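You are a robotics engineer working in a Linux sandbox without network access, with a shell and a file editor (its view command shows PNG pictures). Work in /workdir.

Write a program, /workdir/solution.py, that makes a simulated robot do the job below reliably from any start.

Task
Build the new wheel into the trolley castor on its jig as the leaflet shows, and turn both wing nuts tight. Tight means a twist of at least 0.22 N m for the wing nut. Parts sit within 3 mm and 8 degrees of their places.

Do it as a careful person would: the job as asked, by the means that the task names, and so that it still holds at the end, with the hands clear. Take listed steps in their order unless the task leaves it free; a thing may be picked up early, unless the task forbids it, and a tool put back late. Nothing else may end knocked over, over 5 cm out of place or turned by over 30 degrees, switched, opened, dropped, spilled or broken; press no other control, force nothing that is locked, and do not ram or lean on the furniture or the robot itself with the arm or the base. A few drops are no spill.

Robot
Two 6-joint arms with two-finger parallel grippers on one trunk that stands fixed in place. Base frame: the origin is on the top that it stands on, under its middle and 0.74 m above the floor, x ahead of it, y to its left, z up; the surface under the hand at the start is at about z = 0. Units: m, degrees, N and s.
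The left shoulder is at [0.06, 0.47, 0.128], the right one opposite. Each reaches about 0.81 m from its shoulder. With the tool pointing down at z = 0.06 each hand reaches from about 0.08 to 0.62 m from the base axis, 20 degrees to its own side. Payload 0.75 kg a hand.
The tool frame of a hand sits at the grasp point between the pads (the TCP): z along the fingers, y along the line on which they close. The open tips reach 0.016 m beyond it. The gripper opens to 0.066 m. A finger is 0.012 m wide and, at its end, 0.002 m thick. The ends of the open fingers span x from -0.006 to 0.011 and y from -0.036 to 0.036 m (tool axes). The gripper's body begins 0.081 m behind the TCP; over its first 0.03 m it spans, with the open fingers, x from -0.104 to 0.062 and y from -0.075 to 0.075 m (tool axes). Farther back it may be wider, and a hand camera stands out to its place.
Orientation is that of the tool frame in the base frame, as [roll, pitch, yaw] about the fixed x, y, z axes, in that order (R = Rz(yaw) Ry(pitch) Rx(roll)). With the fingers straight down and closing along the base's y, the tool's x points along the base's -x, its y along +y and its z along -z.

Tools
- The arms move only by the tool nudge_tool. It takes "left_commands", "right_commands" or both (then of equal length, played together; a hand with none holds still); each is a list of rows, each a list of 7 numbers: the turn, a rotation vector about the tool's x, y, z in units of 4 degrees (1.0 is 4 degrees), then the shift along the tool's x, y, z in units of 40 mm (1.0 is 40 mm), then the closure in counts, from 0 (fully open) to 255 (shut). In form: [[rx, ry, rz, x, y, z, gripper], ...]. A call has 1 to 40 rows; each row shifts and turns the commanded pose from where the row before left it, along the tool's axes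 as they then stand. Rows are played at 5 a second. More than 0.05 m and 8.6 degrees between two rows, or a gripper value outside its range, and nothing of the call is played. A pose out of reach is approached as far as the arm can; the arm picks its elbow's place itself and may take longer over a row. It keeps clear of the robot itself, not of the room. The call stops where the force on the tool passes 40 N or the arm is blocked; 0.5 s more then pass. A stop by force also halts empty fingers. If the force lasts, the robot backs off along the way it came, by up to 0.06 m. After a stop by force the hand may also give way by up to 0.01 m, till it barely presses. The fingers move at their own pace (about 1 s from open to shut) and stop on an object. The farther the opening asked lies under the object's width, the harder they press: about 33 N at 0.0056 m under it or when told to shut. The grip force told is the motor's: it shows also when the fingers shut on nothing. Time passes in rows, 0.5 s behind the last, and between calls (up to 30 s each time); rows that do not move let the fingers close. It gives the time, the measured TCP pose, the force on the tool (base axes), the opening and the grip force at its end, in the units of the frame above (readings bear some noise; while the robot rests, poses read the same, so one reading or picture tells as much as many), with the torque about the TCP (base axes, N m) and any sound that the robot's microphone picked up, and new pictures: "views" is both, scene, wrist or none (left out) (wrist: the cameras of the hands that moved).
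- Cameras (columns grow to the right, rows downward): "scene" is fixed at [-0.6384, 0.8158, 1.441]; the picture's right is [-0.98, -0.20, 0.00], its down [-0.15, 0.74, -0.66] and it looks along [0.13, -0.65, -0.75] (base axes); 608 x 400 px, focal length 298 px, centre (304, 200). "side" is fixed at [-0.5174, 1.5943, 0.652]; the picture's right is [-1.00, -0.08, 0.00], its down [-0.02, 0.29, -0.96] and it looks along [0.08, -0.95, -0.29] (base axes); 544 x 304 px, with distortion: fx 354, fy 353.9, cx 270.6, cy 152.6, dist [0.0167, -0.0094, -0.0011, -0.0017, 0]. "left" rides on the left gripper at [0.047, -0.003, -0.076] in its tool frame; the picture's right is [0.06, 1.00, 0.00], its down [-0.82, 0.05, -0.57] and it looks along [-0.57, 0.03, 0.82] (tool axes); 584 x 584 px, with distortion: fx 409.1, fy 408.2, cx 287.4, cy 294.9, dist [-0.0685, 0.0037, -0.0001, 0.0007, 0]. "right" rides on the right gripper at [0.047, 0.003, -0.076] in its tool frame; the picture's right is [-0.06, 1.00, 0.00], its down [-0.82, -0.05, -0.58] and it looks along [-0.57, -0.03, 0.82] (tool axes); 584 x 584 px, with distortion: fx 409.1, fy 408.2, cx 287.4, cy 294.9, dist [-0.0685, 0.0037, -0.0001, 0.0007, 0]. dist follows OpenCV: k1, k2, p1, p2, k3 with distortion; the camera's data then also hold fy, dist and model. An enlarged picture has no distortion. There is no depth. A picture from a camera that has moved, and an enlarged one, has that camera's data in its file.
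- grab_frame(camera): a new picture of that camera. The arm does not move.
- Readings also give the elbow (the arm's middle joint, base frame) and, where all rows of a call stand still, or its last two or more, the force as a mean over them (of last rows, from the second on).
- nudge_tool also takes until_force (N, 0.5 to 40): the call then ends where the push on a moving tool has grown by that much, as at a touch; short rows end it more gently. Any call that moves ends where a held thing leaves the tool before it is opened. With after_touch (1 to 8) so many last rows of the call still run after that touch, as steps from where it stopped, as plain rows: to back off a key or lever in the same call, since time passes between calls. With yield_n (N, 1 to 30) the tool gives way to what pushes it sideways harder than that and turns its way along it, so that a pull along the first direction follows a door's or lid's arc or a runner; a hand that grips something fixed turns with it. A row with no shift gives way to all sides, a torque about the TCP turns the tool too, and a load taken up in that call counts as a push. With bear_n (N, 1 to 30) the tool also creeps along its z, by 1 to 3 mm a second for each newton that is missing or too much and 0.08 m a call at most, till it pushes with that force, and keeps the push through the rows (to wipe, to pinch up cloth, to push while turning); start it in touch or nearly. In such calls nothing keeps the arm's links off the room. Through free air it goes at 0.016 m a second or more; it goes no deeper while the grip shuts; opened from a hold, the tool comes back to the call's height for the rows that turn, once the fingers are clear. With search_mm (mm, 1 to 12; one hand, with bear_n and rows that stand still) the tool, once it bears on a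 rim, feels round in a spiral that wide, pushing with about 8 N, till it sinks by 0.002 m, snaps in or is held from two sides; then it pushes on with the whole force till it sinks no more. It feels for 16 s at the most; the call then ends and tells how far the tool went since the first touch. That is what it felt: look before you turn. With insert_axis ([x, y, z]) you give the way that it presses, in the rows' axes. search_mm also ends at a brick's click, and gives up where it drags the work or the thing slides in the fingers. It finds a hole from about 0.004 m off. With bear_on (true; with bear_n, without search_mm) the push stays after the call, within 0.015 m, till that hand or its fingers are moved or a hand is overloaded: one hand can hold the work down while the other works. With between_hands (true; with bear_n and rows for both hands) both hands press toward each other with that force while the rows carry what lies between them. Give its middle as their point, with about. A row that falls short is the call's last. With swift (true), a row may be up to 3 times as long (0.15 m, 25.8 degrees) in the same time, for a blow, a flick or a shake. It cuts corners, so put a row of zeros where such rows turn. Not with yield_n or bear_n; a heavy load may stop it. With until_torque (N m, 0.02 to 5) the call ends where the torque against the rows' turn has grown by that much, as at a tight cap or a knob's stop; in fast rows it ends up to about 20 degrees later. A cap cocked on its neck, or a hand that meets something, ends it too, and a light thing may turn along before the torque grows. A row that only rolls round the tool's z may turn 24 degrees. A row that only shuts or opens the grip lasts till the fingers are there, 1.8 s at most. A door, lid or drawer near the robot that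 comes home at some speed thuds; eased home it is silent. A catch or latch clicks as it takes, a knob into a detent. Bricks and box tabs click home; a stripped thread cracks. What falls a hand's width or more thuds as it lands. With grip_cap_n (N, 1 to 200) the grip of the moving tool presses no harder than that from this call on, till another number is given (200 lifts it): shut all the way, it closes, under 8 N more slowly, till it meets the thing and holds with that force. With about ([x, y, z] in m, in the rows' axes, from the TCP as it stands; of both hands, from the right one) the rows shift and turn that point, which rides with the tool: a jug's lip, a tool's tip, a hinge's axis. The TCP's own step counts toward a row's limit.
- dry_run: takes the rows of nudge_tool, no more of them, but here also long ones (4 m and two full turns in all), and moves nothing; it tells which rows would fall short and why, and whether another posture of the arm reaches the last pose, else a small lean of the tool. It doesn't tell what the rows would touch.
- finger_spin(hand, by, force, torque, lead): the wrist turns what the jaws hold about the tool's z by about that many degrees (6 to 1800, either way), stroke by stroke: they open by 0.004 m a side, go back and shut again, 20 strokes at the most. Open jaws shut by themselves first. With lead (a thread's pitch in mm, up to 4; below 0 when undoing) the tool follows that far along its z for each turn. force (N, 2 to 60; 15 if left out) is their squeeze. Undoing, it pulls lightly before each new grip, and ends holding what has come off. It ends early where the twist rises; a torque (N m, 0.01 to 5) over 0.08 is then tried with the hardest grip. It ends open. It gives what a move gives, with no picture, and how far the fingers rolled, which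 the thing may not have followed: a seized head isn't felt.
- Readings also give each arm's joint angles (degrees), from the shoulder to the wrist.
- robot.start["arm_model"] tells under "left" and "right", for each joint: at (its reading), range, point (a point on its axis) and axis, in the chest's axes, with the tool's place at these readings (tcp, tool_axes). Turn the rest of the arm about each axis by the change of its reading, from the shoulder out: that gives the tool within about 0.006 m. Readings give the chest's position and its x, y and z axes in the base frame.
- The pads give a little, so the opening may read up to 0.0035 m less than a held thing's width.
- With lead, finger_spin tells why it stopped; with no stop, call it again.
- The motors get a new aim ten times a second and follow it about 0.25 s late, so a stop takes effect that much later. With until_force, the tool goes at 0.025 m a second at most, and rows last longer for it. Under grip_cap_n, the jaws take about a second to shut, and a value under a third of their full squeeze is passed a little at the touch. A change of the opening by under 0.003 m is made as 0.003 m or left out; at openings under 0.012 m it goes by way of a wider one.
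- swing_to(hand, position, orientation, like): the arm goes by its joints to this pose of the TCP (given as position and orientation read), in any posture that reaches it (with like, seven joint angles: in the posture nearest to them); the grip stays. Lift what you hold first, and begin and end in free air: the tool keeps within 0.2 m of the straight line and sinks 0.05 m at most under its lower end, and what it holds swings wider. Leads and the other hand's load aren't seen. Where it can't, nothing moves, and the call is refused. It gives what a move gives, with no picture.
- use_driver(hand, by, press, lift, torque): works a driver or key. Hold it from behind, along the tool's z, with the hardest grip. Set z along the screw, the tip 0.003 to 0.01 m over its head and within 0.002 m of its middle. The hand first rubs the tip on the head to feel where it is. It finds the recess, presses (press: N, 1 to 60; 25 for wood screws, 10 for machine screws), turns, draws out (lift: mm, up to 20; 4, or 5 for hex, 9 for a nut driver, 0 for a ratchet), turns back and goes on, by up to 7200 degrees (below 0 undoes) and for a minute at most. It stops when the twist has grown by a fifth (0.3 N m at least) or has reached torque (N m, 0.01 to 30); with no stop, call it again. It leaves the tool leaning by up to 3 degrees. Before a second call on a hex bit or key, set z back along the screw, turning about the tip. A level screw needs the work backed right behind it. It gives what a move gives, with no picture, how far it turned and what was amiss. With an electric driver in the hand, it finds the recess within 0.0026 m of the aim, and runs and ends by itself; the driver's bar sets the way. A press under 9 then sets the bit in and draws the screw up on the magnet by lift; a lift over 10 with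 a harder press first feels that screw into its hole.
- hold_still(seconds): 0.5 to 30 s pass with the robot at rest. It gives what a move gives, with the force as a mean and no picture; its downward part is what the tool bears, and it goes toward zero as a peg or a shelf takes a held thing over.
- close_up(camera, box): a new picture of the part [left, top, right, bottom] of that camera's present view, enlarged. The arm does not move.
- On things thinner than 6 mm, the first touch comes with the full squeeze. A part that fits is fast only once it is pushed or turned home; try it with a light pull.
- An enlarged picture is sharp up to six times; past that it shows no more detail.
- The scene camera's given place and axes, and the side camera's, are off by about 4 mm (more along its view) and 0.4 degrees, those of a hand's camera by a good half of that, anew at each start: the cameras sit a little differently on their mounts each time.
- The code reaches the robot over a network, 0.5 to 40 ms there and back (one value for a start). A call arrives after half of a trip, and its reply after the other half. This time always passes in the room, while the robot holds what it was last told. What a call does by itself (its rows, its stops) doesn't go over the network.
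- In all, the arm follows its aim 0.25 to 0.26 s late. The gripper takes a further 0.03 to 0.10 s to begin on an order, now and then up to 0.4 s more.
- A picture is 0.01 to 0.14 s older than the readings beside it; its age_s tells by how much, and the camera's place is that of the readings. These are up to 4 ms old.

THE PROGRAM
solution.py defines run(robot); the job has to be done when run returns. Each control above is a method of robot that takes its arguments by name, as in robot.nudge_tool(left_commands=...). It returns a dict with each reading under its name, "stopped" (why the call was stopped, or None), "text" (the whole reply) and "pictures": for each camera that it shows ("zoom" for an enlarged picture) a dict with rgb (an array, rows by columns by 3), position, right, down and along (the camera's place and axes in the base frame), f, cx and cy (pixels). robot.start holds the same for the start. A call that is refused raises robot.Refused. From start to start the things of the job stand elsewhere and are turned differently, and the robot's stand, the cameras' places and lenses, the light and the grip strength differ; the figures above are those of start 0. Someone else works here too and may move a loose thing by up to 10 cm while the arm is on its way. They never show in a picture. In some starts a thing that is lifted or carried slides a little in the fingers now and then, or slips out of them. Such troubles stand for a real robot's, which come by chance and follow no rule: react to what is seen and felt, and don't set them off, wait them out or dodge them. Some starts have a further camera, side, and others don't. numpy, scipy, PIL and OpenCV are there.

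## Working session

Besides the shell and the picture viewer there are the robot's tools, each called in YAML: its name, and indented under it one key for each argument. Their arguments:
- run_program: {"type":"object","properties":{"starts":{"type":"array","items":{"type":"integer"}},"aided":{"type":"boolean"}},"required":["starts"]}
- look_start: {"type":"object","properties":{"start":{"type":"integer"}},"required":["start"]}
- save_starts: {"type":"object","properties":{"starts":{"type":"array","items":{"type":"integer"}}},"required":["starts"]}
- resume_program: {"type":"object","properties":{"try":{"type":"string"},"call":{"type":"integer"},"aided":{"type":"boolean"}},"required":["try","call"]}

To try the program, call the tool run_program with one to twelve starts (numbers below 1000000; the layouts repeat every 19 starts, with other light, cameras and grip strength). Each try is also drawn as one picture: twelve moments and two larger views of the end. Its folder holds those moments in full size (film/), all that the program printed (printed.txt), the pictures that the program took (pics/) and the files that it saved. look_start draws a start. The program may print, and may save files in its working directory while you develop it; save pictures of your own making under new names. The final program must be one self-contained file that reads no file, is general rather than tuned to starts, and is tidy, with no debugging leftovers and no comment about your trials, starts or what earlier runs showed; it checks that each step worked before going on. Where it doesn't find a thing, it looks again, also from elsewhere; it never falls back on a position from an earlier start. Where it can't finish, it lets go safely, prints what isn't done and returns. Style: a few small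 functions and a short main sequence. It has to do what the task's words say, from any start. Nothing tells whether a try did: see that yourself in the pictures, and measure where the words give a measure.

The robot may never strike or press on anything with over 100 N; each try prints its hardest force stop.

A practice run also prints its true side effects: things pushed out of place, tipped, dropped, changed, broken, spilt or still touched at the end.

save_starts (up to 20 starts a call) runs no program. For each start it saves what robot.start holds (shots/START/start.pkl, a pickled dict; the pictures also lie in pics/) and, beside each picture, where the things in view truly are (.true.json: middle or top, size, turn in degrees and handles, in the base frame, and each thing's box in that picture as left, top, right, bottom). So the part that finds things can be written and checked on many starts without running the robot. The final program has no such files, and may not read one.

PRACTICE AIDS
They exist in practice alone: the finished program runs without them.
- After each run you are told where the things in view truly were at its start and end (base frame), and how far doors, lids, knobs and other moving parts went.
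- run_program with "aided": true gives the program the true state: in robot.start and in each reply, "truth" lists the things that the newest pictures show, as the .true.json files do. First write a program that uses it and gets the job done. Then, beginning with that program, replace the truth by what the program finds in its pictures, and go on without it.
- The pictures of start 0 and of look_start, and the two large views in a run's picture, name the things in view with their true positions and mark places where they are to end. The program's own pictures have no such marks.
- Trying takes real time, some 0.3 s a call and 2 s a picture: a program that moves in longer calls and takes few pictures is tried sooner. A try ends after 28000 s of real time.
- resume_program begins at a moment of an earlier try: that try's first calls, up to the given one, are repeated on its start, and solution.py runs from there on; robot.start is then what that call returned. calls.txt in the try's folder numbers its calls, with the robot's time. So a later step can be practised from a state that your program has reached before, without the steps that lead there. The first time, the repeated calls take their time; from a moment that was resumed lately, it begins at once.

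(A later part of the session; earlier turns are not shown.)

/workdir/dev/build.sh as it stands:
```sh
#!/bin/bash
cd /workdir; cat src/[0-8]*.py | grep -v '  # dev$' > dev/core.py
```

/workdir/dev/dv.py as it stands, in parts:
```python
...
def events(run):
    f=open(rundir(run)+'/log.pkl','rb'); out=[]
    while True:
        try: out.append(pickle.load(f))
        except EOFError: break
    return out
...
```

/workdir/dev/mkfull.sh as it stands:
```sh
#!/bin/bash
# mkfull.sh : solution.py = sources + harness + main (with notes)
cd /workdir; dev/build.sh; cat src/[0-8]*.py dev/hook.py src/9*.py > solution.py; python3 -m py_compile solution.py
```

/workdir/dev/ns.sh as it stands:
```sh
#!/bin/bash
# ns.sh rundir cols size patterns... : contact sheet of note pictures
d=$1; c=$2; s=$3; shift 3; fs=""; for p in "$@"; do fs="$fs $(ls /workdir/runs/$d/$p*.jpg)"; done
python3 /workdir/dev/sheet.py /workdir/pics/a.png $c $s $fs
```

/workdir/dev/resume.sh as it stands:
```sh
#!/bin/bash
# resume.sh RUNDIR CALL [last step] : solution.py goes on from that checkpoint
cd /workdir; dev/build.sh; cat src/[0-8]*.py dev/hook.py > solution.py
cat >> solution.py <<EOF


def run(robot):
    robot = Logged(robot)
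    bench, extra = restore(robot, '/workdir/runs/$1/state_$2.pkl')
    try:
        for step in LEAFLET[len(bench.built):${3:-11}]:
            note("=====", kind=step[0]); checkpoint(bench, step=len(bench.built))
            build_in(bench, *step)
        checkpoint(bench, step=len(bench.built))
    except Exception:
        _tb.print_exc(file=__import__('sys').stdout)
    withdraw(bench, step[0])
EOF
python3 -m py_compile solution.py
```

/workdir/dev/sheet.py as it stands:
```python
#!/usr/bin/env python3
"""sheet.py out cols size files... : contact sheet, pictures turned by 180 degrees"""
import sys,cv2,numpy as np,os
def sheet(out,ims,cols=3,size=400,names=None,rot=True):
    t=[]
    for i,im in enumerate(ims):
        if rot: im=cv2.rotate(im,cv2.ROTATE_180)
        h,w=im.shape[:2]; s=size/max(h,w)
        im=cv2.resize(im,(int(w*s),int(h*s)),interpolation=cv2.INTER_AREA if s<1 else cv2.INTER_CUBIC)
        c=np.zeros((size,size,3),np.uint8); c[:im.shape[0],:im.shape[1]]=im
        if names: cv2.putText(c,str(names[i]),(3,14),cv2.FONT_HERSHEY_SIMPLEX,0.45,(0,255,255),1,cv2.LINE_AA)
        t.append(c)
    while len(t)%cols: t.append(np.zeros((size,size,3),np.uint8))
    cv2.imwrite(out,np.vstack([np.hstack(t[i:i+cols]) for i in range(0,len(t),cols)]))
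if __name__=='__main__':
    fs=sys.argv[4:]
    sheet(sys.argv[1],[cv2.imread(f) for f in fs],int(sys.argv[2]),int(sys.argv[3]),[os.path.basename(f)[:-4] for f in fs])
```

run_program:
  starts: [0,6,9,10]
  aided: true

```text
start 0: the program ran to its end; ended at 1151 s after 826 calls; force stops 2, the hardest at 46 N; side effects: none; picture: runs/023_start0/film.png
truly, at the start (base frame, m): castor fork middle [0.273, 0.055, 0.041], turned 137.0 degrees; thread guard middle [0.235, 0.331, 0.019], turned 88.0 degrees; thread guard middle [0.233, 0.241, 0.019], turned 88.0 degrees; ball bearing middle [0.326, 0.348, 0.02], turned 88.0 degrees; ball bearing middle [0.322, 0.218, 0.02], turned 88.0 degrees; brass spacer middle [0.383, 0.388, 0.007], turned -61.0 degrees; new trolley wheel middle [0.321, -0.183, 0.027], turned 91.0 degrees; fork side plate middle [0.318, -0.303, 0.026], turned 1.0 degrees; hub parts board middle [0.279, 0.285, 0.01], turned -92.0 degrees; castor leaflet middle [0.513, 0.035, 0.133], turned -88.0 degrees; wheel board middle [0.292, -0.239, 0.01], turned -89.0 degrees
truly, at the end (base frame, m): castor fork middle [0.272, 0.057, 0.041], turned 137.0 degrees; thread guard middle [0.316, 0.017, 0.059], turned 17.0 degrees; thread guard middle [0.316, 0.017, 0.027], turned 20.0 degrees; ball bearing middle [0.317, 0.017, 0.033], turned -165.0 degrees; ball bearing middle [0.317, 0.016, 0.052], turned -179.0 degrees; new trolley wheel middle [0.316, 0.017, 0.043], turned 64.0 degrees; fork side plate middle [0.293, 0.039, 0.069], turned 137.0 degrees; flat washer middle [0.265, 0.064, 0.067], turned 156.0 degrees; flat washer middle [0.316, 0.017, 0.066], turned 80.0 degrees; wing nut middle [0.316, 0.017, 0.077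], turned 47.0 degrees; wing nut middle [0.265, 0.064, 0.078], turned 3.0 degrees; hub parts board middle [0.278, 0.286, 0.01], turned -92.0 degrees; wheel board middle [0.292, -0.239, 0.01], turned -89.0 degrees; small bathroom cleaner bottle middle [0.269, 0.476, -0.229], turned -179.0 degrees; small bathroom cleaner bottle middle [0.35, 0.477, -0.229], turned 1.0 degrees
The castor is built and both wing nuts are tight.

start 6: the program ran to its end; ended at 1623 s after 1181 calls; force stops 2, the hardest at 44 N; side effects: none; picture: runs/023_start6/film.png
truly, at the start (base frame, m): castor fork middle [0.224, 0.156, 0.041], turned -175.0 degrees; thread guard middle [0.217, 0.362, 0.019], turned 94.0 degrees; thread guard middle [0.223, 0.272, 0.019], turned 94.0 degrees; ball bearing middle [0.305, 0.388, 0.02], turned 94.0 degrees; ball bearing middle [0.314, 0.259, 0.02], turned 94.0 degrees; brass spacer middle [0.35, 0.43, 0.007], turned -27.0 degrees; new trolley wheel middle [0.31, -0.177, 0.025], turned -5.0 degrees; fork side plate middle [0.335, -0.261, 0.026], turned 4.0 degrees; flat washer middle [0.239, -0.107, 0.017], turned 94.0 degrees; flat washer middle [0.243, -0.162, 0.017], turned 94.0 degrees; wing nut middle [0.198, -0.352, 0.01], turned 40.0 degrees; wing nut middle [0.17, -0.201, 0.01], turned -60.0 degrees; hub parts board middle [0.265, 0.32, 0.01], turned -86.0 degrees; castor leaflet middle [0.504, 0.015, 0.133], turned -83.0 degrees; wheel board middle [0.305, -0.198, 0.01], turned -86.0 degrees
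truly, at the end (base frame, m): castor fork middle [0.222, 0.168, 0.041], turned 176.0 degrees; thread guard middle [0.283, 0.164, 0.059], turned 107.0 degrees; thread guard middle [0.282, 0.164, 0.027], turned 47.0 degrees; ball bearing middle [0.283, 0.163, 0.033], turned 125.0 degrees; ball bearing middle [0.283, 0.163, 0.053], turned -128.0 degrees; brass spacer middle [0.282, 0.164, 0.043], turned 125.0 degrees; new trolley wheel middle [0.282, 0.164, 0.043], turned 63.0 degrees; fork side plate middle [0.25, 0.165, 0.068], turned 176.0 degrees; flat washer middle [0.213, 0.169, 0.067], turned 70.0 degrees; wing nut middle [0.282, 0.164, 0.077], turned -154.0 degrees; wing nut middle [0.153, 0.035, 0.01], turned 13.0 degrees; hub parts board middle [0.265, 0.323, 0.01], turned -86.0 degrees; wheel board middle [0.305, -0.198, 0.01], turned -86.0 degrees
Trying again: the pin was not seen
Trying again: the left arm was stopped in row 10 (left hand): the held thing left the tool; the commanded pose is now the measured one
Trying again: the wing nut is no longer where it was
Trying again: the pin was not seen
Trying again: the wing nut is no longer where it was
Trying again: the pin was not seen
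Trying again: the pin was not seen
Trying again: the pin was not seen
Trying again: the wing nut is no longer where it was
Trying again: the pin was not seen
Trying again: the pin was not seen
Stopped: the left arm was stopped in row 5 (left hand): the held thing left the tool; the commanded pose is now the measured one. Not built in: wing nut

start 9: the program ran to its end; ended at 820 s after 646 calls; force stops 1, the hardest at 43 N; side effects: none; picture: runs/023_start9/film.png
truly, at the start (base frame, m): castor fork middle [0.228, -0.007, 0.041], turned -86.0 degrees; thread guard middle [0.189, 0.271, 0.019], turned 95.0 degrees; thread guard middle [0.197, 0.182, 0.019], turned 95.0 degrees; ball bearing middle [0.288, 0.17, 0.02], turned 95.0 degrees; brass spacer middle [0.321, 0.23, 0.014], turned -168.0 degrees; new trolley wheel middle [0.309, -0.217, 0.027], turned 94.0 degrees; fork side plate middle [0.312, -0.337, 0.026], turned 4.0 degrees; flat washer middle [0.216, -0.183, 0.017], turned 94.0 degrees; flat washer middle [0.22, -0.238, 0.017], turned 94.0 degrees; castor leaflet middle [0.485, 0.01, 0.133], turned -89.0 degrees; wheel board middle [0.283, -0.274, 0.01], turned -86.0 degrees; hub parts board middle [0.238, 0.23, 0.01], turned -85.0 degrees
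truly, at the end (base frame, m): castor fork middle [0.228, -0.007, 0.041], turned -86.0 degrees; thread guard middle [0.224, 0.053, 0.059], turned 85.0 degrees; thread guard middle [0.224, 0.053, 0.027], turned 62.0 degrees; ball bearing middle [0.224, 0.053, 0.052], turned 82.0 degrees; ball bearing middle [0.224, 0.053, 0.033], turned 98.0 degrees; brass spacer middle [0.224, 0.053, 0.043], turned -165.0 degrees; new trolley wheel middle [0.224, 0.053, 0.043], turned 83.0 degrees; fork side plate middle [0.227, 0.02, 0.068], turned -86.0 degrees; wing nut middle [0.196, -0.268, 0.013], turned 152.0 degrees; wheel board middle [0.283, -0.274, 0.01], turned -86.0 degrees; hub parts board middle [0.238, 0.231, 0.01], turned -85.0 degrees
Trying again: the wing nut is out of reach
Trying again: the wing nut is out of reach
Trying again: the wing nut is out of reach
Trying again: the wing nut is out of reach
Trying again: the wing nut is out of reach
Trying again: the wing nut is out of reach
Trying again: the wing nut is out of reach
Trying again: the wing nut is out of reach
Stopped: the wing nut could not be built in. Not built in: wing nut

start 10: the program ran to its end; ended at 1191 s after 880 calls; force stops 2, the hardest at 45 N; side effects: none; picture: runs/023_start10/film.png
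truly, at the start (base frame, m): castor fork middle [0.237, -0.085, 0.041], turned -177.0 degrees; thread guard middle [0.198, 0.283, 0.019], turned 97.0 degrees; thread guard middle [0.208, 0.193, 0.019], turned 97.0 degrees; ball bearing middle [0.3, 0.184, 0.02], turned 97.0 degrees; new trolley wheel middle [0.315, -0.216, 0.027], turned 94.0 degrees; fork side plate middle [0.319, -0.336, 0.026], turned 4.0 degrees; flat washer middle [0.226, -0.237, 0.017], turned 94.0 degrees; castor leaflet middle [0.502, 0.032, 0.133], turned -86.0 degrees; wheel board middle [0.289, -0.273, 0.01], turned -86.0 degrees; hub parts board middle [0.248, 0.243, 0.01], turned -83.0 degrees
truly, at the end (base frame, m): castor fork middle [0.237, -0.085, 0.041], turned -177.0 degrees; thread guard middle [0.297, -0.082, 0.059], turned -38.0 degrees; thread guard middle [0.297, -0.082, 0.027], turned 84.0 degrees; new trolley wheel middle [0.297, -0.082, 0.043], turned -24.0 degrees; fork side plate middle [0.264, -0.083, 0.068], turned -177.0 degrees; flat washer middle [0.227, -0.085, 0.067], turned 54.0 degrees; flat washer middle [0.297, -0.081, 0.066], turned 141.0 degrees; wing nut middle [0.172, -0.353, 0.007], turned -92.0 degrees; wing nut middle [0.128, -0.224, 0.01], turned -30.0 degrees; wheel board middle [0.289, -0.274, 0.01], turned -86.0 degrees; hub parts board middle [0.247, 0.243, 0.01], turned -83.0 degrees
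Trying again: the pin was not seen
Trying again: the wing nut did not come up in the fingers
Trying again: the wing nut did not come up in the fingers
Trying again: the wing nut did not come up in the fingers
Trying again: the wing nut did not come up in the fingers
Trying again: the wing nut did not come up in the fingers
Trying again: the wing nut did not come up in the fingers
Trying again: the wing nut did not come up in the fingers
Trying again: the wing nut did not come up in the fingers
Stopped: the wing nut could not be built in. Not built in: wing nut, wing nut
```

```bash
cd /workdir
cat > dev/nt.sh <<'E'
#!/bin/bash
# nt.sh rundir from to [exclude regex]: notes between two call numbers
awk -v a=${2:-0} -v b=${3:-99999} '{n=substr($1,2)+0} n>=a && n<=b' /workdir/runs/$1/notes.txt | grep -v -E "\] (${4:-settle|press|checkpoint|centre|again|opened|tighten|survey})" | sed -E 's/^\[([0-9]+) ([0-9]+s) [0-9]+\]/\1/; s/, /,/g; s/ +/ /g; s/thread guard/guard/; s/brass spacer/spacer/; s/wing nut/nut/; s/side plate/plate/' | cut -c1-135
E
chmod +x dev/nt.sh; grep -e "=====" runs/023_start{0,6,9,10}/notes.txt | sed -E 's/.*start([0-9]+).*\[([0-9]+) ([0-9]+)s ([0-9]+)\] ===== (.*)/\1:\2(\3s)/' | tr '\n' ' '; echo; tail -n1 -q runs/023_start{0,6,9,10}/notes.txt | cut -c1-20; dev/nt.sh 023_start0 545 999 'settle|checkpoint|again|centre' | head -70
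```

```text
0:36(84s) 0:76(128s) 0:139(200s) 0:205(299s) 0:251(351s) 0:339(446s) 0:395(507s) 0:434(565s) 0:468(608s) 0:514(657s) 0:640(855s) 6:30(62s) 6:69(102s) 6:126(163s) 6:226(307s) 6:340(455s) 6:391(515s) 6:429(553s) 6:509(667s) 6:583(773s) 6:660(886s) 6:846(1177s) 9:36(82s) 9:71(116s) 9:137(178s) 9:172(214s) 9:215(261s) 9:275(324s) 9:309(358s) 9:349(411s) 9:383(448s) 9:425(492s) 9:586(720s) 10:28(59s) 10:96(147s) 10:197(267s) 10:271(366s) 10:311(413s) 10:441(556s) 10:506(644s) 10:590(774s) 10:633(816s) 10:672(855s) 
[824 1145s 2752] pla
[1179 1617s 3277] ST
[644 814s 1869] TROU
[878 1182s 2098] TRO
554 placed nut n063 high=8.69 at=[317.6,20.2,75.7] tilt=1.4 sup=0.84/127
563 stroke wrist=89.64 torque=[0.16,-0.02,0.04] force=[-0.3,-4.6,-0.1] miss=[-2.3,1.56,1.51]
567 stroke wrist=89.56 torque=[0.14,-0.06,0.05] force=[-1.1,-2.9,-1.5] miss=[-2.26,1.51,2.05]
571 stroke wrist=89.28 torque=[-0.12,-0.01,0.05] force=[3.6,4.0,3.2] miss=[-2.3,1.62,3.72]
580 stroke wrist=90.07 torque=[0.07,-0.12,0.01] force=[-2.9,-4.7,-1.1] miss=[0.12,2.34,3.46]
582 placed nut n064 high=5.0 at=[317.8,20.0,72.0] tilt=1.7 sup=0.88/124
597 stroke wrist=89.63 torque=[0.04,-0.01,0.03] force=[-2.1,-3.2,1.1] miss=[-0.74,1.96,3.08]
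605 stroke wrist=89.56 torque=[0.18,-0.12,0.01] force=[-3.9,-7.2,-1.8] miss=[-2.34,1.82,-0.02]
609 stroke wrist=89.3 torque=[-0.11,-0.03,0.03] force=[2.9,3.9,2.1] miss=[-2.51,1.62,1.61]
613 stroke wrist=89.35 torque=[-0.06,0.05,0.05] force=[-0.2,-0.8,0.7] miss=[-1.61,2.39,1.14]
615 placed nut n065 high=2.6 at=[317.6,19.9,69.6] tilt=2.1 sup=0.91/129
619 stroke wrist=89.34 torque=[0.1,-0.1,0.04] force=[-3.2,-6.5,-3.4] miss=[-2.52,1.71,1.98]
623 stroke wrist=89.47 torque=[-0.03,0.08,0.06] force=[2.6,2.6,1.5] miss=[-2.59,2.03,2.12]
627 STOPPED why=stopped in row 25 (right hand): the torque grew by the amount asked; the commanded pose is now the measured one
628 tighten wrist=53.44 torque=[0.0,-0.02,0.01] force=[-1.3,-3.2,-0.5]
629 tighten wrist=54.94 torque=[-0.04,0.03,0.07] force=[0.5,-0.6,2.1]
630 tighten wrist=55.73 torque=[0.14,-0.1,0.27] force=[0.2,-1.4,1.2]
631 tighten wrist=57.63 torque=[0.16,-0.09,0.29] force=[-1.3,-3.0,0.2]
632 tighten wrist=59.36 torque=[0.1,-0.09,0.29] force=[-0.7,-1.7,0.9]
633 tighten wrist=61.32 torque=[0.1,-0.11,0.32] force=[1.0,-0.2,5.1]
634 tighten wrist=63.13 torque=[0.01,-0.06,0.32] force=[1.0,0.8,4.8]
635 tighten wrist=65.25 torque=[0.08,-0.11,0.32] force=[2.3,2.4,5.9]
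636 tighten wrist=67.11 torque=[0.1,-0.13,0.35] force=[1.6,0.4,5.1]
637 tighten wrist=68.33 torque=[0.08,-0.05,0.46] force=[0.4,0.2,5.5]
637 stroke wrist=68.33 torque=[0.08,-0.05,0.46] force=[0.4,0.2,5.5] miss=[-1.58,2.32,2.05]
640 placed nut n066 high=1.21 at=[317.7,19.9,68.2] tilt=1.5 sup=0.78/110
640 ===== nut 
645 inspect nut n067
649 inspect nut n068 at=[436.4,242.5,22.0] tilt=83.1 sup=0.56/89
654 inspect nut n069 at=[19.7,10.4,9.3] tilt=119.9 sup=0.43/68
657 survey n070 spot=[140.0,-260.0,0.0]
660 inspect nut n071 at=[154.6,-314.1,1.7] tilt=1.2 sup=0.85/108
660 grip arm=right ready=False lean=0.0
660 spot at=[124.0,0.0,0.0] room=76.0
664 free nut n072 at=[155.1,-313.6,1.4] tilt=0.0 sup=0.71/106
671 gripped opening=36.4 force=32.8
680 opened force=[0.4,-0.9,2.6] z=17.75
686 inspect nut n073 at=[122.7,-0.9,0.9] tilt=1.2 sup=0.87/109
686 grip arm=left ready=True lean=0.0
690 free nut n074 at=[122.9,-0.9,0.2] tilt=0.0 sup=0.78/100
697 gripped opening=36.4 force=33.4
702 free nut n075 at=[280.4,45.2,100.7] tilt=0.5 sup=0.64/83
702 held shift=[0.13,0.29,-4.03,-0.01,0.01,0.23] support=0.64
702 tip n076 shift=[0.5,-0.95,-0.0] at=[266.4,66.1,82.0] tilt=0.0 sup=0.86/32
717 placed nut n077 high=7.22 at=[266.0,65.9,75.2] tilt=1.2 sup=0.89/134
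731 stroke wrist=89.24 torque=[0.08,0.12,0.06] force=[-1.6,-1.4,1.6] miss=[2.06,-0.26,2.82]
735 stroke wrist=89.38 torque=[0.08,0.03,0.04] force=[-0.9,2.2,1.4] miss=[1.82,-0.87,2.9]
739 stroke wrist=89.22 torque=[-0.02,0.06,0.06] force=[-2.2,3.6,0.4] miss=[2.11,-0.37,2.9]
747 stroke wrist=89.19 torque=[-0.16,-0.01,0.08] force=[-2.8,2.8,-1.1] miss=[2.41,0.45,0.64]
749 placed nut n078 high=4.68 at=[266.0,66.0,72.7] tilt=2.1 sup=0.91/128
757 stroke wrist=89.05 torque=[-0.13,0.03,0.03] force=[-1.3,3.4,1.0] miss=[1.96,-1.06,2.16]
761 stroke wrist=89.58 torque=[-0.02,0.01,0.05] force=[-0.5,-1.2,2.0] miss=[2.11,-0.12,2.37]
765 stroke wrist=89.57 torque=[0.17,0.07,0.07] force=[0.1,-3.0,2.9] miss=[1.98,-0.69,3.08]
769 stroke wrist=89.31 torque=[-0.12,-0.03,0.09] force=[-1.2,2.6,0.2] miss=[1.55,-2.33,3.67]
771 placed nut n079 high=3.04 at=[266.1,66.6,71.0] tilt=2.0 sup=0.91/129
780 stroke wrist=89.34 torque=[-0.02,-0.05,0.04] force=[-3.9,7.6,-0.4] miss=[2.64,1.14,1.04]
784 stroke wrist=89.69 torque=[-0.11,-0.04,0.05] force=[-3.5,3.7,0.2] miss=[3.17,2.88,0.85]
793 stroke wrist=89.33 torque=[-0.21,-0.01,0.05] force=[-3.7,3.6,0.0] miss=[2.41,-0.18,2.7]
797 STOPPED why=stopped in row 10 (left hand): the torque grew by the amount asked; the commanded pose is now the measured one
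798 tighten wrist=-57.88 torque=[0.13,-0.11,0.08] force=[-1.0,1.2,-4.3]
799 tighten wrist=-56.55 torque=[0.08,0.04,0.11] force=[0.1,-0.6,-0.2]
800 tighten wrist=-54.46 torque=[0.07,0.08,0.18] force=[1.0,-1.0,0.6]
801 tighten wrist=-52.49 torque=[0.1,0.06,0.17] force=[1.6,-2.9,0.3]
802 tighten wrist=-50.55 torque=[0.05,0.13,0.17] force=[1.6,-3.0,-0.8]
803 tighten wrist=-48.68 torque=[0.07,0.09,0.13] force=[1.8,-3.2,-1.2]
804 tighten wrist=-46.79 torque=[0.04,0.11,0.19] force=[1.3,-3.6,0.7]
805 tighten wrist=-44.8 torque=[0.11,0.11,0.18] force=[1.5,-2.9,-0.6]
806 tighten wrist=-42.97 torque=[0.05,0.1,0.18] force=[-0.1,-4.5,-0.3]
807 tighten wrist=-40.74 torque=[0.07,0.12,0.18] force=[2.4,-4.6,0.5]
808 tighten wrist=-38.92 torque=[0.15,0.06,0.18] force=[1.2,-4.9,1.2]
```

```bash
cd /workdir && for r in 0 6 9; do grep -E "tighten|STOPPED.*torque" runs/023_start$r/notes.txt | sed -E 's/.*wrist=(-?[0-9]+).*torque=\[[^,]*,[^,]*, ([^]]*)\].*/\1:\2/; s/^\[([0-9]+).*STOPPED.*/\n|\1|/' | tr '\n' ' '; echo; done; dev/nt.sh 023_start6 700 930 'settle|checkpoint|again|centre|tighten|survey|opened|spot|grip '
```

```text
 |627| 53:0.01 54:0.07 55:0.27 57:0.29 59:0.29 61:0.32 63:0.32 65:0.32 67:0.35 68:0.46  |797| -57:0.08 -56:0.11 -54:0.18 -52:0.17 -50:0.17 -48:0.13 -46:0.19 -44:0.18 -42:0.18 -40:0.18 -38:0.18 -36:0.25 -35:0.28 -33:0.26 -31:0.28 -29:0.3 -27:0.32 -25:0.32 -23:0.32 -21:0.34 -19:0.4 -18:0.42 -16:0.43 -14:0.48 
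 |816| -49:0.04 -47:0.04 -45:0.11 -45:0.28 -43:0.32 -41:0.34 -39:0.35 -37:0.33 -36:0.53  |837| -33:0.05 -31:0.0 -30:0.12 -28:0.12 -27:0.14 -27:0.48 
 |570| 89:0.14 91:0.16 92:0.18 95:0.24 96:0.22 98:0.27 100:0.26 102:0.31 104:0.34 106:0.33 108:0.3 110:0.32 110:0.62 
702 gripped opening=36.5 force=26.3
716 inspect nut n085 at=[178.3,1.5,0.4] tilt=0.8 sup=0.82/102
720 free nut n086 at=[178.5,1.2,0.1] tilt=0.0 sup=0.70/90
726 gripped opening=36.5 force=25.7
731 free nut n087 at=[301.9,140.6,99.1] tilt=0.5 sup=0.77/101
731 held shift=[0.2,0.14,-1.45,0.01,0.01,0.22] support=0.77
731 tip n088 shift=[-0.05,-0.03,-0.0] at=[287.4,160.4,82.0] tilt=0.0 sup=0.78/29
748 placed nut n089 high=8.44 at=[287.3,160.5,75.4] tilt=1.5 sup=0.88/136
760 stroke wrist=89.36 torque=[-0.02,-0.06,0.06] force=[-1.7,0.2,1.3] miss=[1.99,1.47,0.53]
764 stroke wrist=90.08 torque=[0.08,0.15,0.05] force=[0.0,1.1,0.3] miss=[0.81,0.37,0.13]
768 stroke wrist=89.79 torque=[0.15,0.04,-0.01] force=[0.0,-1.3,0.7] miss=[1.23,0.9,0.12]
772 stroke wrist=89.22 torque=[-0.04,0.0,0.07] force=[-1.2,2.0,0.7] miss=[2.15,0.66,0.13]
774 placed nut n090 high=4.99 at=[287.2,160.5,72.0] tilt=1.7 sup=0.72/102
782 stroke wrist=89.43 torque=[-0.09,0.01,0.06] force=[-2.7,1.1,0.5] miss=[1.81,0.48,2.04]
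786 stroke wrist=89.37 torque=[-0.06,-0.1,0.01] force=[-1.2,0.3,0.5] miss=[1.88,1.07,2.04]
790 stroke wrist=89.49 torque=[-0.09,-0.13,0.01] force=[-1.6,0.9,-0.1] miss=[1.78,0.97,1.94]
794 stroke wrist=88.72 torque=[-0.09,-0.09,0.0] force=[-2.9,3.7,0.2] miss=[1.5,-0.01,2.17]
796 placed nut n091 high=3.87 at=[287.5,160.5,70.9] tilt=1.3 sup=0.75/107
804 stroke wrist=89.55 torque=[-0.06,-0.08,0.05] force=[-3.6,2.9,0.8] miss=[2.86,2.85,0.95]
808 stroke wrist=89.31 torque=[0.05,0.12,0.05] force=[-1.6,1.5,0.6] miss=[2.56,2.65,1.05]
812 stroke wrist=89.17 torque=[0.12,0.12,0.05] force=[-1.9,0.8,0.8] miss=[2.54,3.17,1.04]
816 STOPPED why=stopped in row 12 (left hand): the torque grew by the amount asked; the commanded pose is now the measured one
825 stroke wrist=-36.64 torque=[0.11,0.04,0.53] force=[-0.5,-0.9,1.1] miss=[-1.13,1.99,0.84]
828 placed nut n092 high=2.22 at=[286.5,160.5,69.2] tilt=1.4 sup=0.67/94
837 STOPPED why=stopped in row 5 (left hand): the torque grew by the amount asked; the commanded pose is now the measured one
843 stroke wrist=-27.17 torque=[0.05,-0.06,0.48] force=[-1.8,-0.3,1.8] miss=[-1.57,-0.09,1.14]
846 placed nut n093 high=0.62 at=[286.0,162.4,67.6] tilt=0.4 sup=0.71/100
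846 ===== nut 
851 inspect nut n094 at=[166.8,-206.6,0.6] tilt=0.7 sup=0.83/104
855 free nut n095 at=[166.9,-206.9,0.1] tilt=0.0 sup=0.75/112
862 gripped opening=36.5 force=26.3
877 inspect nut n096 at=[177.9,3.0,-0.0] tilt=0.8 sup=0.82/103
881 free nut n097 at=[178.2,3.0,0.5] tilt=0.0 sup=0.62/93
888 gripped opening=36.5 force=25.9
893 free nut n098 at=[226.9,131.7,96.9] tilt=0.6 sup=0.69/91
893 held shift=[0.46,0.14,0.96,-0.0,0.0,0.23] support=0.69
893 tip n099 shift=[1.52,0.55,0.0] at=[219.2,154.4,82.0] tilt=0.0 sup=0.19/7
893 TROUBLE why=the pin was not seen at=[227.02,130.42,123.26]
910 inspect nut n101
914 inspect nut n102
920 inspect nut n104 at=[185.9,158.4,26.2] tilt=95.1 sup=0.63/83
924 free nut n105 at=[196.2,155.2,29.7] tilt=95.1 sup=0.11/17
924 TROUBLE why=the nut is no longer where it was at=[205.5,157.86,75.48]
928 jig 
```

```bash
cd /workdir && cat > dev/tr.py <<'E'
"""tr.py RUN word... : when the truth of these things changed"""
from dv import *
ev=events(sys.argv[1]); n=0; seen=set()
lo,hi=(int(sys.argv[2]),int(sys.argv[3]))
n=0
for e in ev:
    if e[0]=='call':
        n+=1
        for t in e[2].get('truth') or []:
            k=(t['name'],tuple(t['centre']),t['yaw'],t['tilt'])
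            if any(w in t['name'] for w in sys.argv[4:]) and k not in seen:
                seen.add(k)
                if lo<=n<=hi: print(n,*k)
E
ls -la runs/023_start*/log.pkl; python3 dev/tr.py 23:6 0 9999 "castor fork" leaflet; dev/ns.sh 023_start6 3 400 n092 n093 n098 n099 n104 n105
```

```text
-rw-r--r-- 1 agent agent 42408488 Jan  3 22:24 runs/023_start0/log.pkl
-rw-r--r-- 1 agent agent 60804440 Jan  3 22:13 runs/023_start10/log.pkl
-rw-r--r-- 1 agent agent 86058705 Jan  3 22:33 runs/023_start6/log.pkl
-rw-r--r-- 1 agent agent 47364829 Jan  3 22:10 runs/023_start9/log.pkl
1 castor fork (0.224, 0.156, 0.041) -175.0 0
1 castor leaflet (0.504, 0.015, 0.133) -83.0 0
663 castor leaflet (0.506, 0.015, 0.133) -83.0 0
665 castor leaflet (0.507, 0.015, 0.133) -83.0 0
837 castor fork (0.222, 0.168, 0.041) 176.0 0
```

View /workdir/pics/a.png

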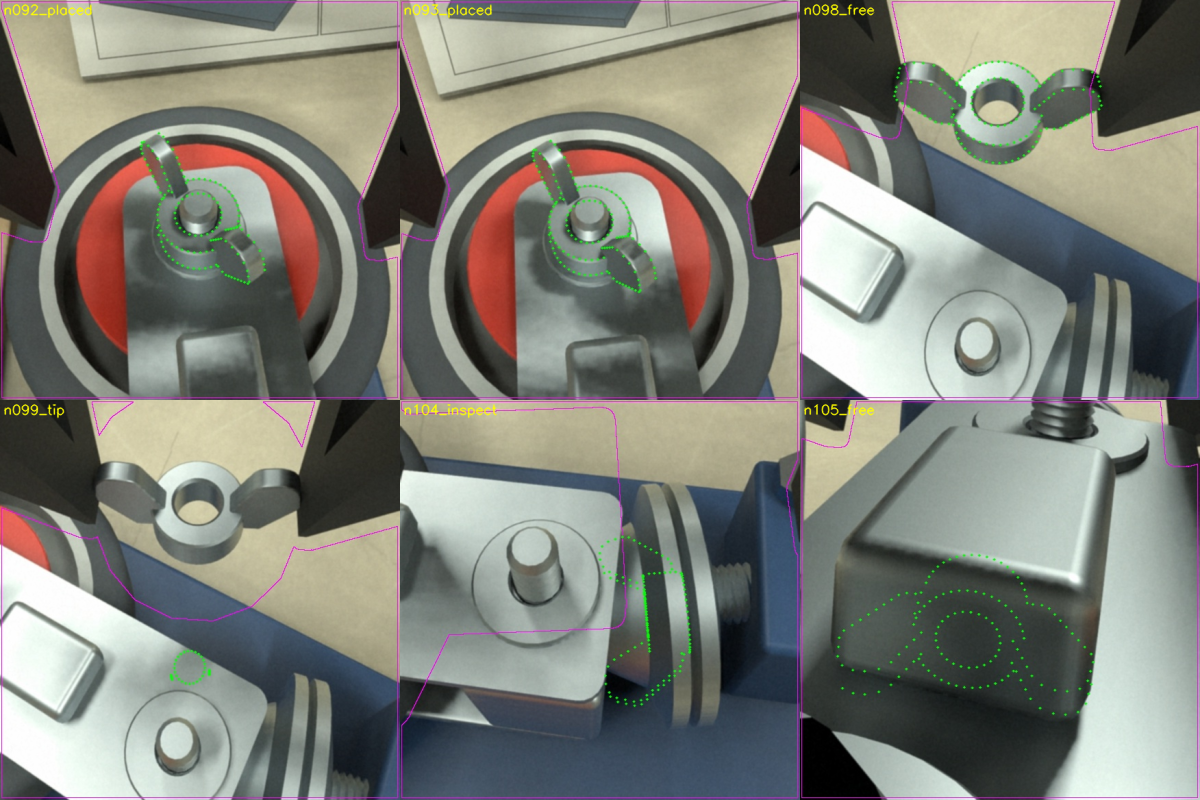

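```bash
cd /workdir && dev/nt.sh 023_start6 655 700 | head; echo; dev/nt.sh 023_start9 586 600; echo;  dev/nt.sh 023_start10 672 725 'checkpoint|survey'; echo; dev/nt.sh 023_start10 311 400 | grep -B4 -A3 TROUBLE; grep -h " inspect " runs/023_start*/notes.txt | grep nut | sed -E 's/.*at=\[([^]]*)\] tilt=([0-9]+).* sup=(.*)/\1 t\2 \3/' | awk '{printf "%s | ", $0}' | cut -c1-2200
```

```text
660 placed washer n075 high=0.6 at=[217.5,154.0,66.6] tilt=0.4 sup=1.00/69
660 ===== nut 
664 inspect nut n076 at=[399.1,117.5,12.4] tilt=84.5 sup=0.55/88
669 inspect nut n077 at=[196.5,146.8,18.7] tilt=85.3 sup=0.57/85
676 inspect nut n079 at=[190.7,-355.9,-1.7] tilt=0.7 sup=0.83/105
676 grip arm=right ready=False lean=0.0
676 spot at=[140.0,0.0,0.0] room=76.79
680 free nut n080 at=[190.0,-359.1,1.4] tilt=0.0 sup=0.00/0
680 TROUBLE why=the nut is no longer where it was at=[190.98,-355.88,50.83]
686 inspect nut n082 at=[241.8,-421.2,-0.9] tilt=0.9 sup=0.79/99

586 placed nut n064 high=0.49 at=[225.2,53.4,67.5] tilt=2.1 sup=0.83/118
586 ===== nut 
590 inspect nut n065 at=[430.1,-199.4,12.1] tilt=82.5 sup=0.56/89
594 inspect nut n066 at=[195.7,-261.1,22.6] tilt=139.3 sup=0.71/110
594 TROUBLE why=the nut is out of reach at=[193.73,-269.92,81.89]
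600 inspect nut n068 at=[195.8,-261.0,22.7] tilt=139.4 sup=0.66/103
600 TROUBLE why=the nut is out of reach at=[196.1,-265.53,81.83]

672 placed washer n075 high=0.09 at=[237.6,-87.7,66.1] tilt=1.5 sup=0.98/64
672 ===== nut 
677 inspect nut n076
682 inspect nut n077
686 inspect nut n078
690 inspect nut n079
694 inspect nut n080 at=[214.2,-92.2,19.4] tilt=86.6 sup=0.50/75
698 inspect nut n081 at=[-17.7,-41.6,1.6] tilt=90.1 sup=0.55/88
701 inspect nut n082 at=[27.0,24.3,6.2] tilt=86.5 sup=0.51/81
704 inspect nut n083 at=[133.8,-126.1,-2.1] tilt=86.9 sup=0.50/80
708 inspect nut n084
712 inspect nut n085
716 inspect nut n086 at=[23.2,24.4,17.0] tilt=117.7 sup=0.42/65
719 inspect nut n087
724 inspect nut n089 at=[-82.7,-47.4,7.2] tilt=85.6 sup=0.46/71

[519 673s 1335] inspect wing nut n058 | 164.3, -204.2, 1.6 t1 0.83/104 | [645 870s 1861] inspect wing nut n067 | 436.4, 242.5, 22.0 t83 0.56/89 | 19.7, 10.4, 9.3 t119 0.43/68 | 154.6, -314.1, 1.7 t1 0.85/108 | 122.7, -0.9, 0.9 t1 0.87/109 | [677 878s 1614] inspect wing nut n076 | [682 891s 1635] inspect wing nut n077 | [686 899s 1647] inspect wing nut n078 | [690 904s 1655] inspect wing nut n079 | 214.2, -92.2, 19.4 t86 0.50/75 | -17.7, -41.6, 1.6 t90 0.55/88 | 27.0, 24.3, 6.2 t86 0.51/81 | 133.8, -126.1, -2.1 t86 0.50/80 | [708 927s 1699] inspect wing nut n084 | [712 932s 1706] inspect wing nut n085 | 23.2, 24.4, 17.0 t117 0.42/65 | [719 942s 1724] inspect wing nut n087 | -82.7, -47.4, 7.2 t85 0.46/71 | 188.2, -356.1, 13.6 t120 0.85/133 | 188.0, -356.3, 13.9 t120 0.89/139 | 188.2, -356.0, 13.8 t120 0.88/138 | 188.3, -356.0, 13.8 t120 0.88/136 | 188.1, -356.3, 13.8 t120 0.87/135 | 187.9, -356.2, 13.8 t120 0.86/134 | 187.9, -356.2, 13.7 t120 0.85/133 | 188.0, -356.1, 13.6 t120 0.83/131 | 399.1, 117.5, 12.4 t84 0.55/88 | 196.5, 146.8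, 18.7 t85 0.57/85 | 190.7, -355.9, -1.7 t0 0.83/105 | 241.8, -421.2, -0.9 t0 0.79/99 | 178.3, 1.5, 0.4 t0 0.82/102 | 166.8, -206.6, 0.6 t0 0.83/104 | 177.9, 3.0, -0.0 t0 0.82/103 | [910 1270s 2608] inspect wing nut n101 | [914 1274s 2614] inspect wing nut n102 | 185.9, 158.4, 26.2 t95 0.63/83 | 200.0, 148.8, 14.4 t81 0.61/91 | 156.0, 40.2, 0.5 t1 0.83/108 | [974 1358s 2776] inspect wing nut n114 | [978 1362s 2782] inspect wing nut n115 | 191.7, 162.1, 30.6 t87 0.48/47 | 157.2, 37.6, 0.3 t1 0.85/110 | [1021 1413s 2877] inspect wing nut n123 | [1025 1417s 2884] inspect wing nut n124 | 190.3, 147.8, 25.2 t85 0.53/84 | 2.9, 25.2, 15.1 t152 0.31/40 | 157.0, 38.2, 0.5 t1 0.84/109 | [1070 1473s 2990] inspect wing nut n133 | [1074 1477s 2996] inspect wing nut n134 | 186.6, 156.9, 24.4 t94 0.62/82 | 207.7, 163.0, 19.8 t91 0.37/49 | 233.4, 179.0, 20.8 t90 0.51/73 | 154.5, 40.0, 0.5 t1 0.83/108 | [1140 1568s 3183] inspect wing nut n147 | [1144 1572s 3190] inspect wing nut n148 | 191.7, 162.6, 30.5 t86 0.51/49 | -7.8, -27.7, 3.9 t115 0.61/97 | 156.4, 37.3, 0.4 t0 0.82/106 | 409.6, -182.2, 23.1 t87 0.54/86 | 409.0, -185.5, 35.9 t84 0.53/83 | 409.7
```

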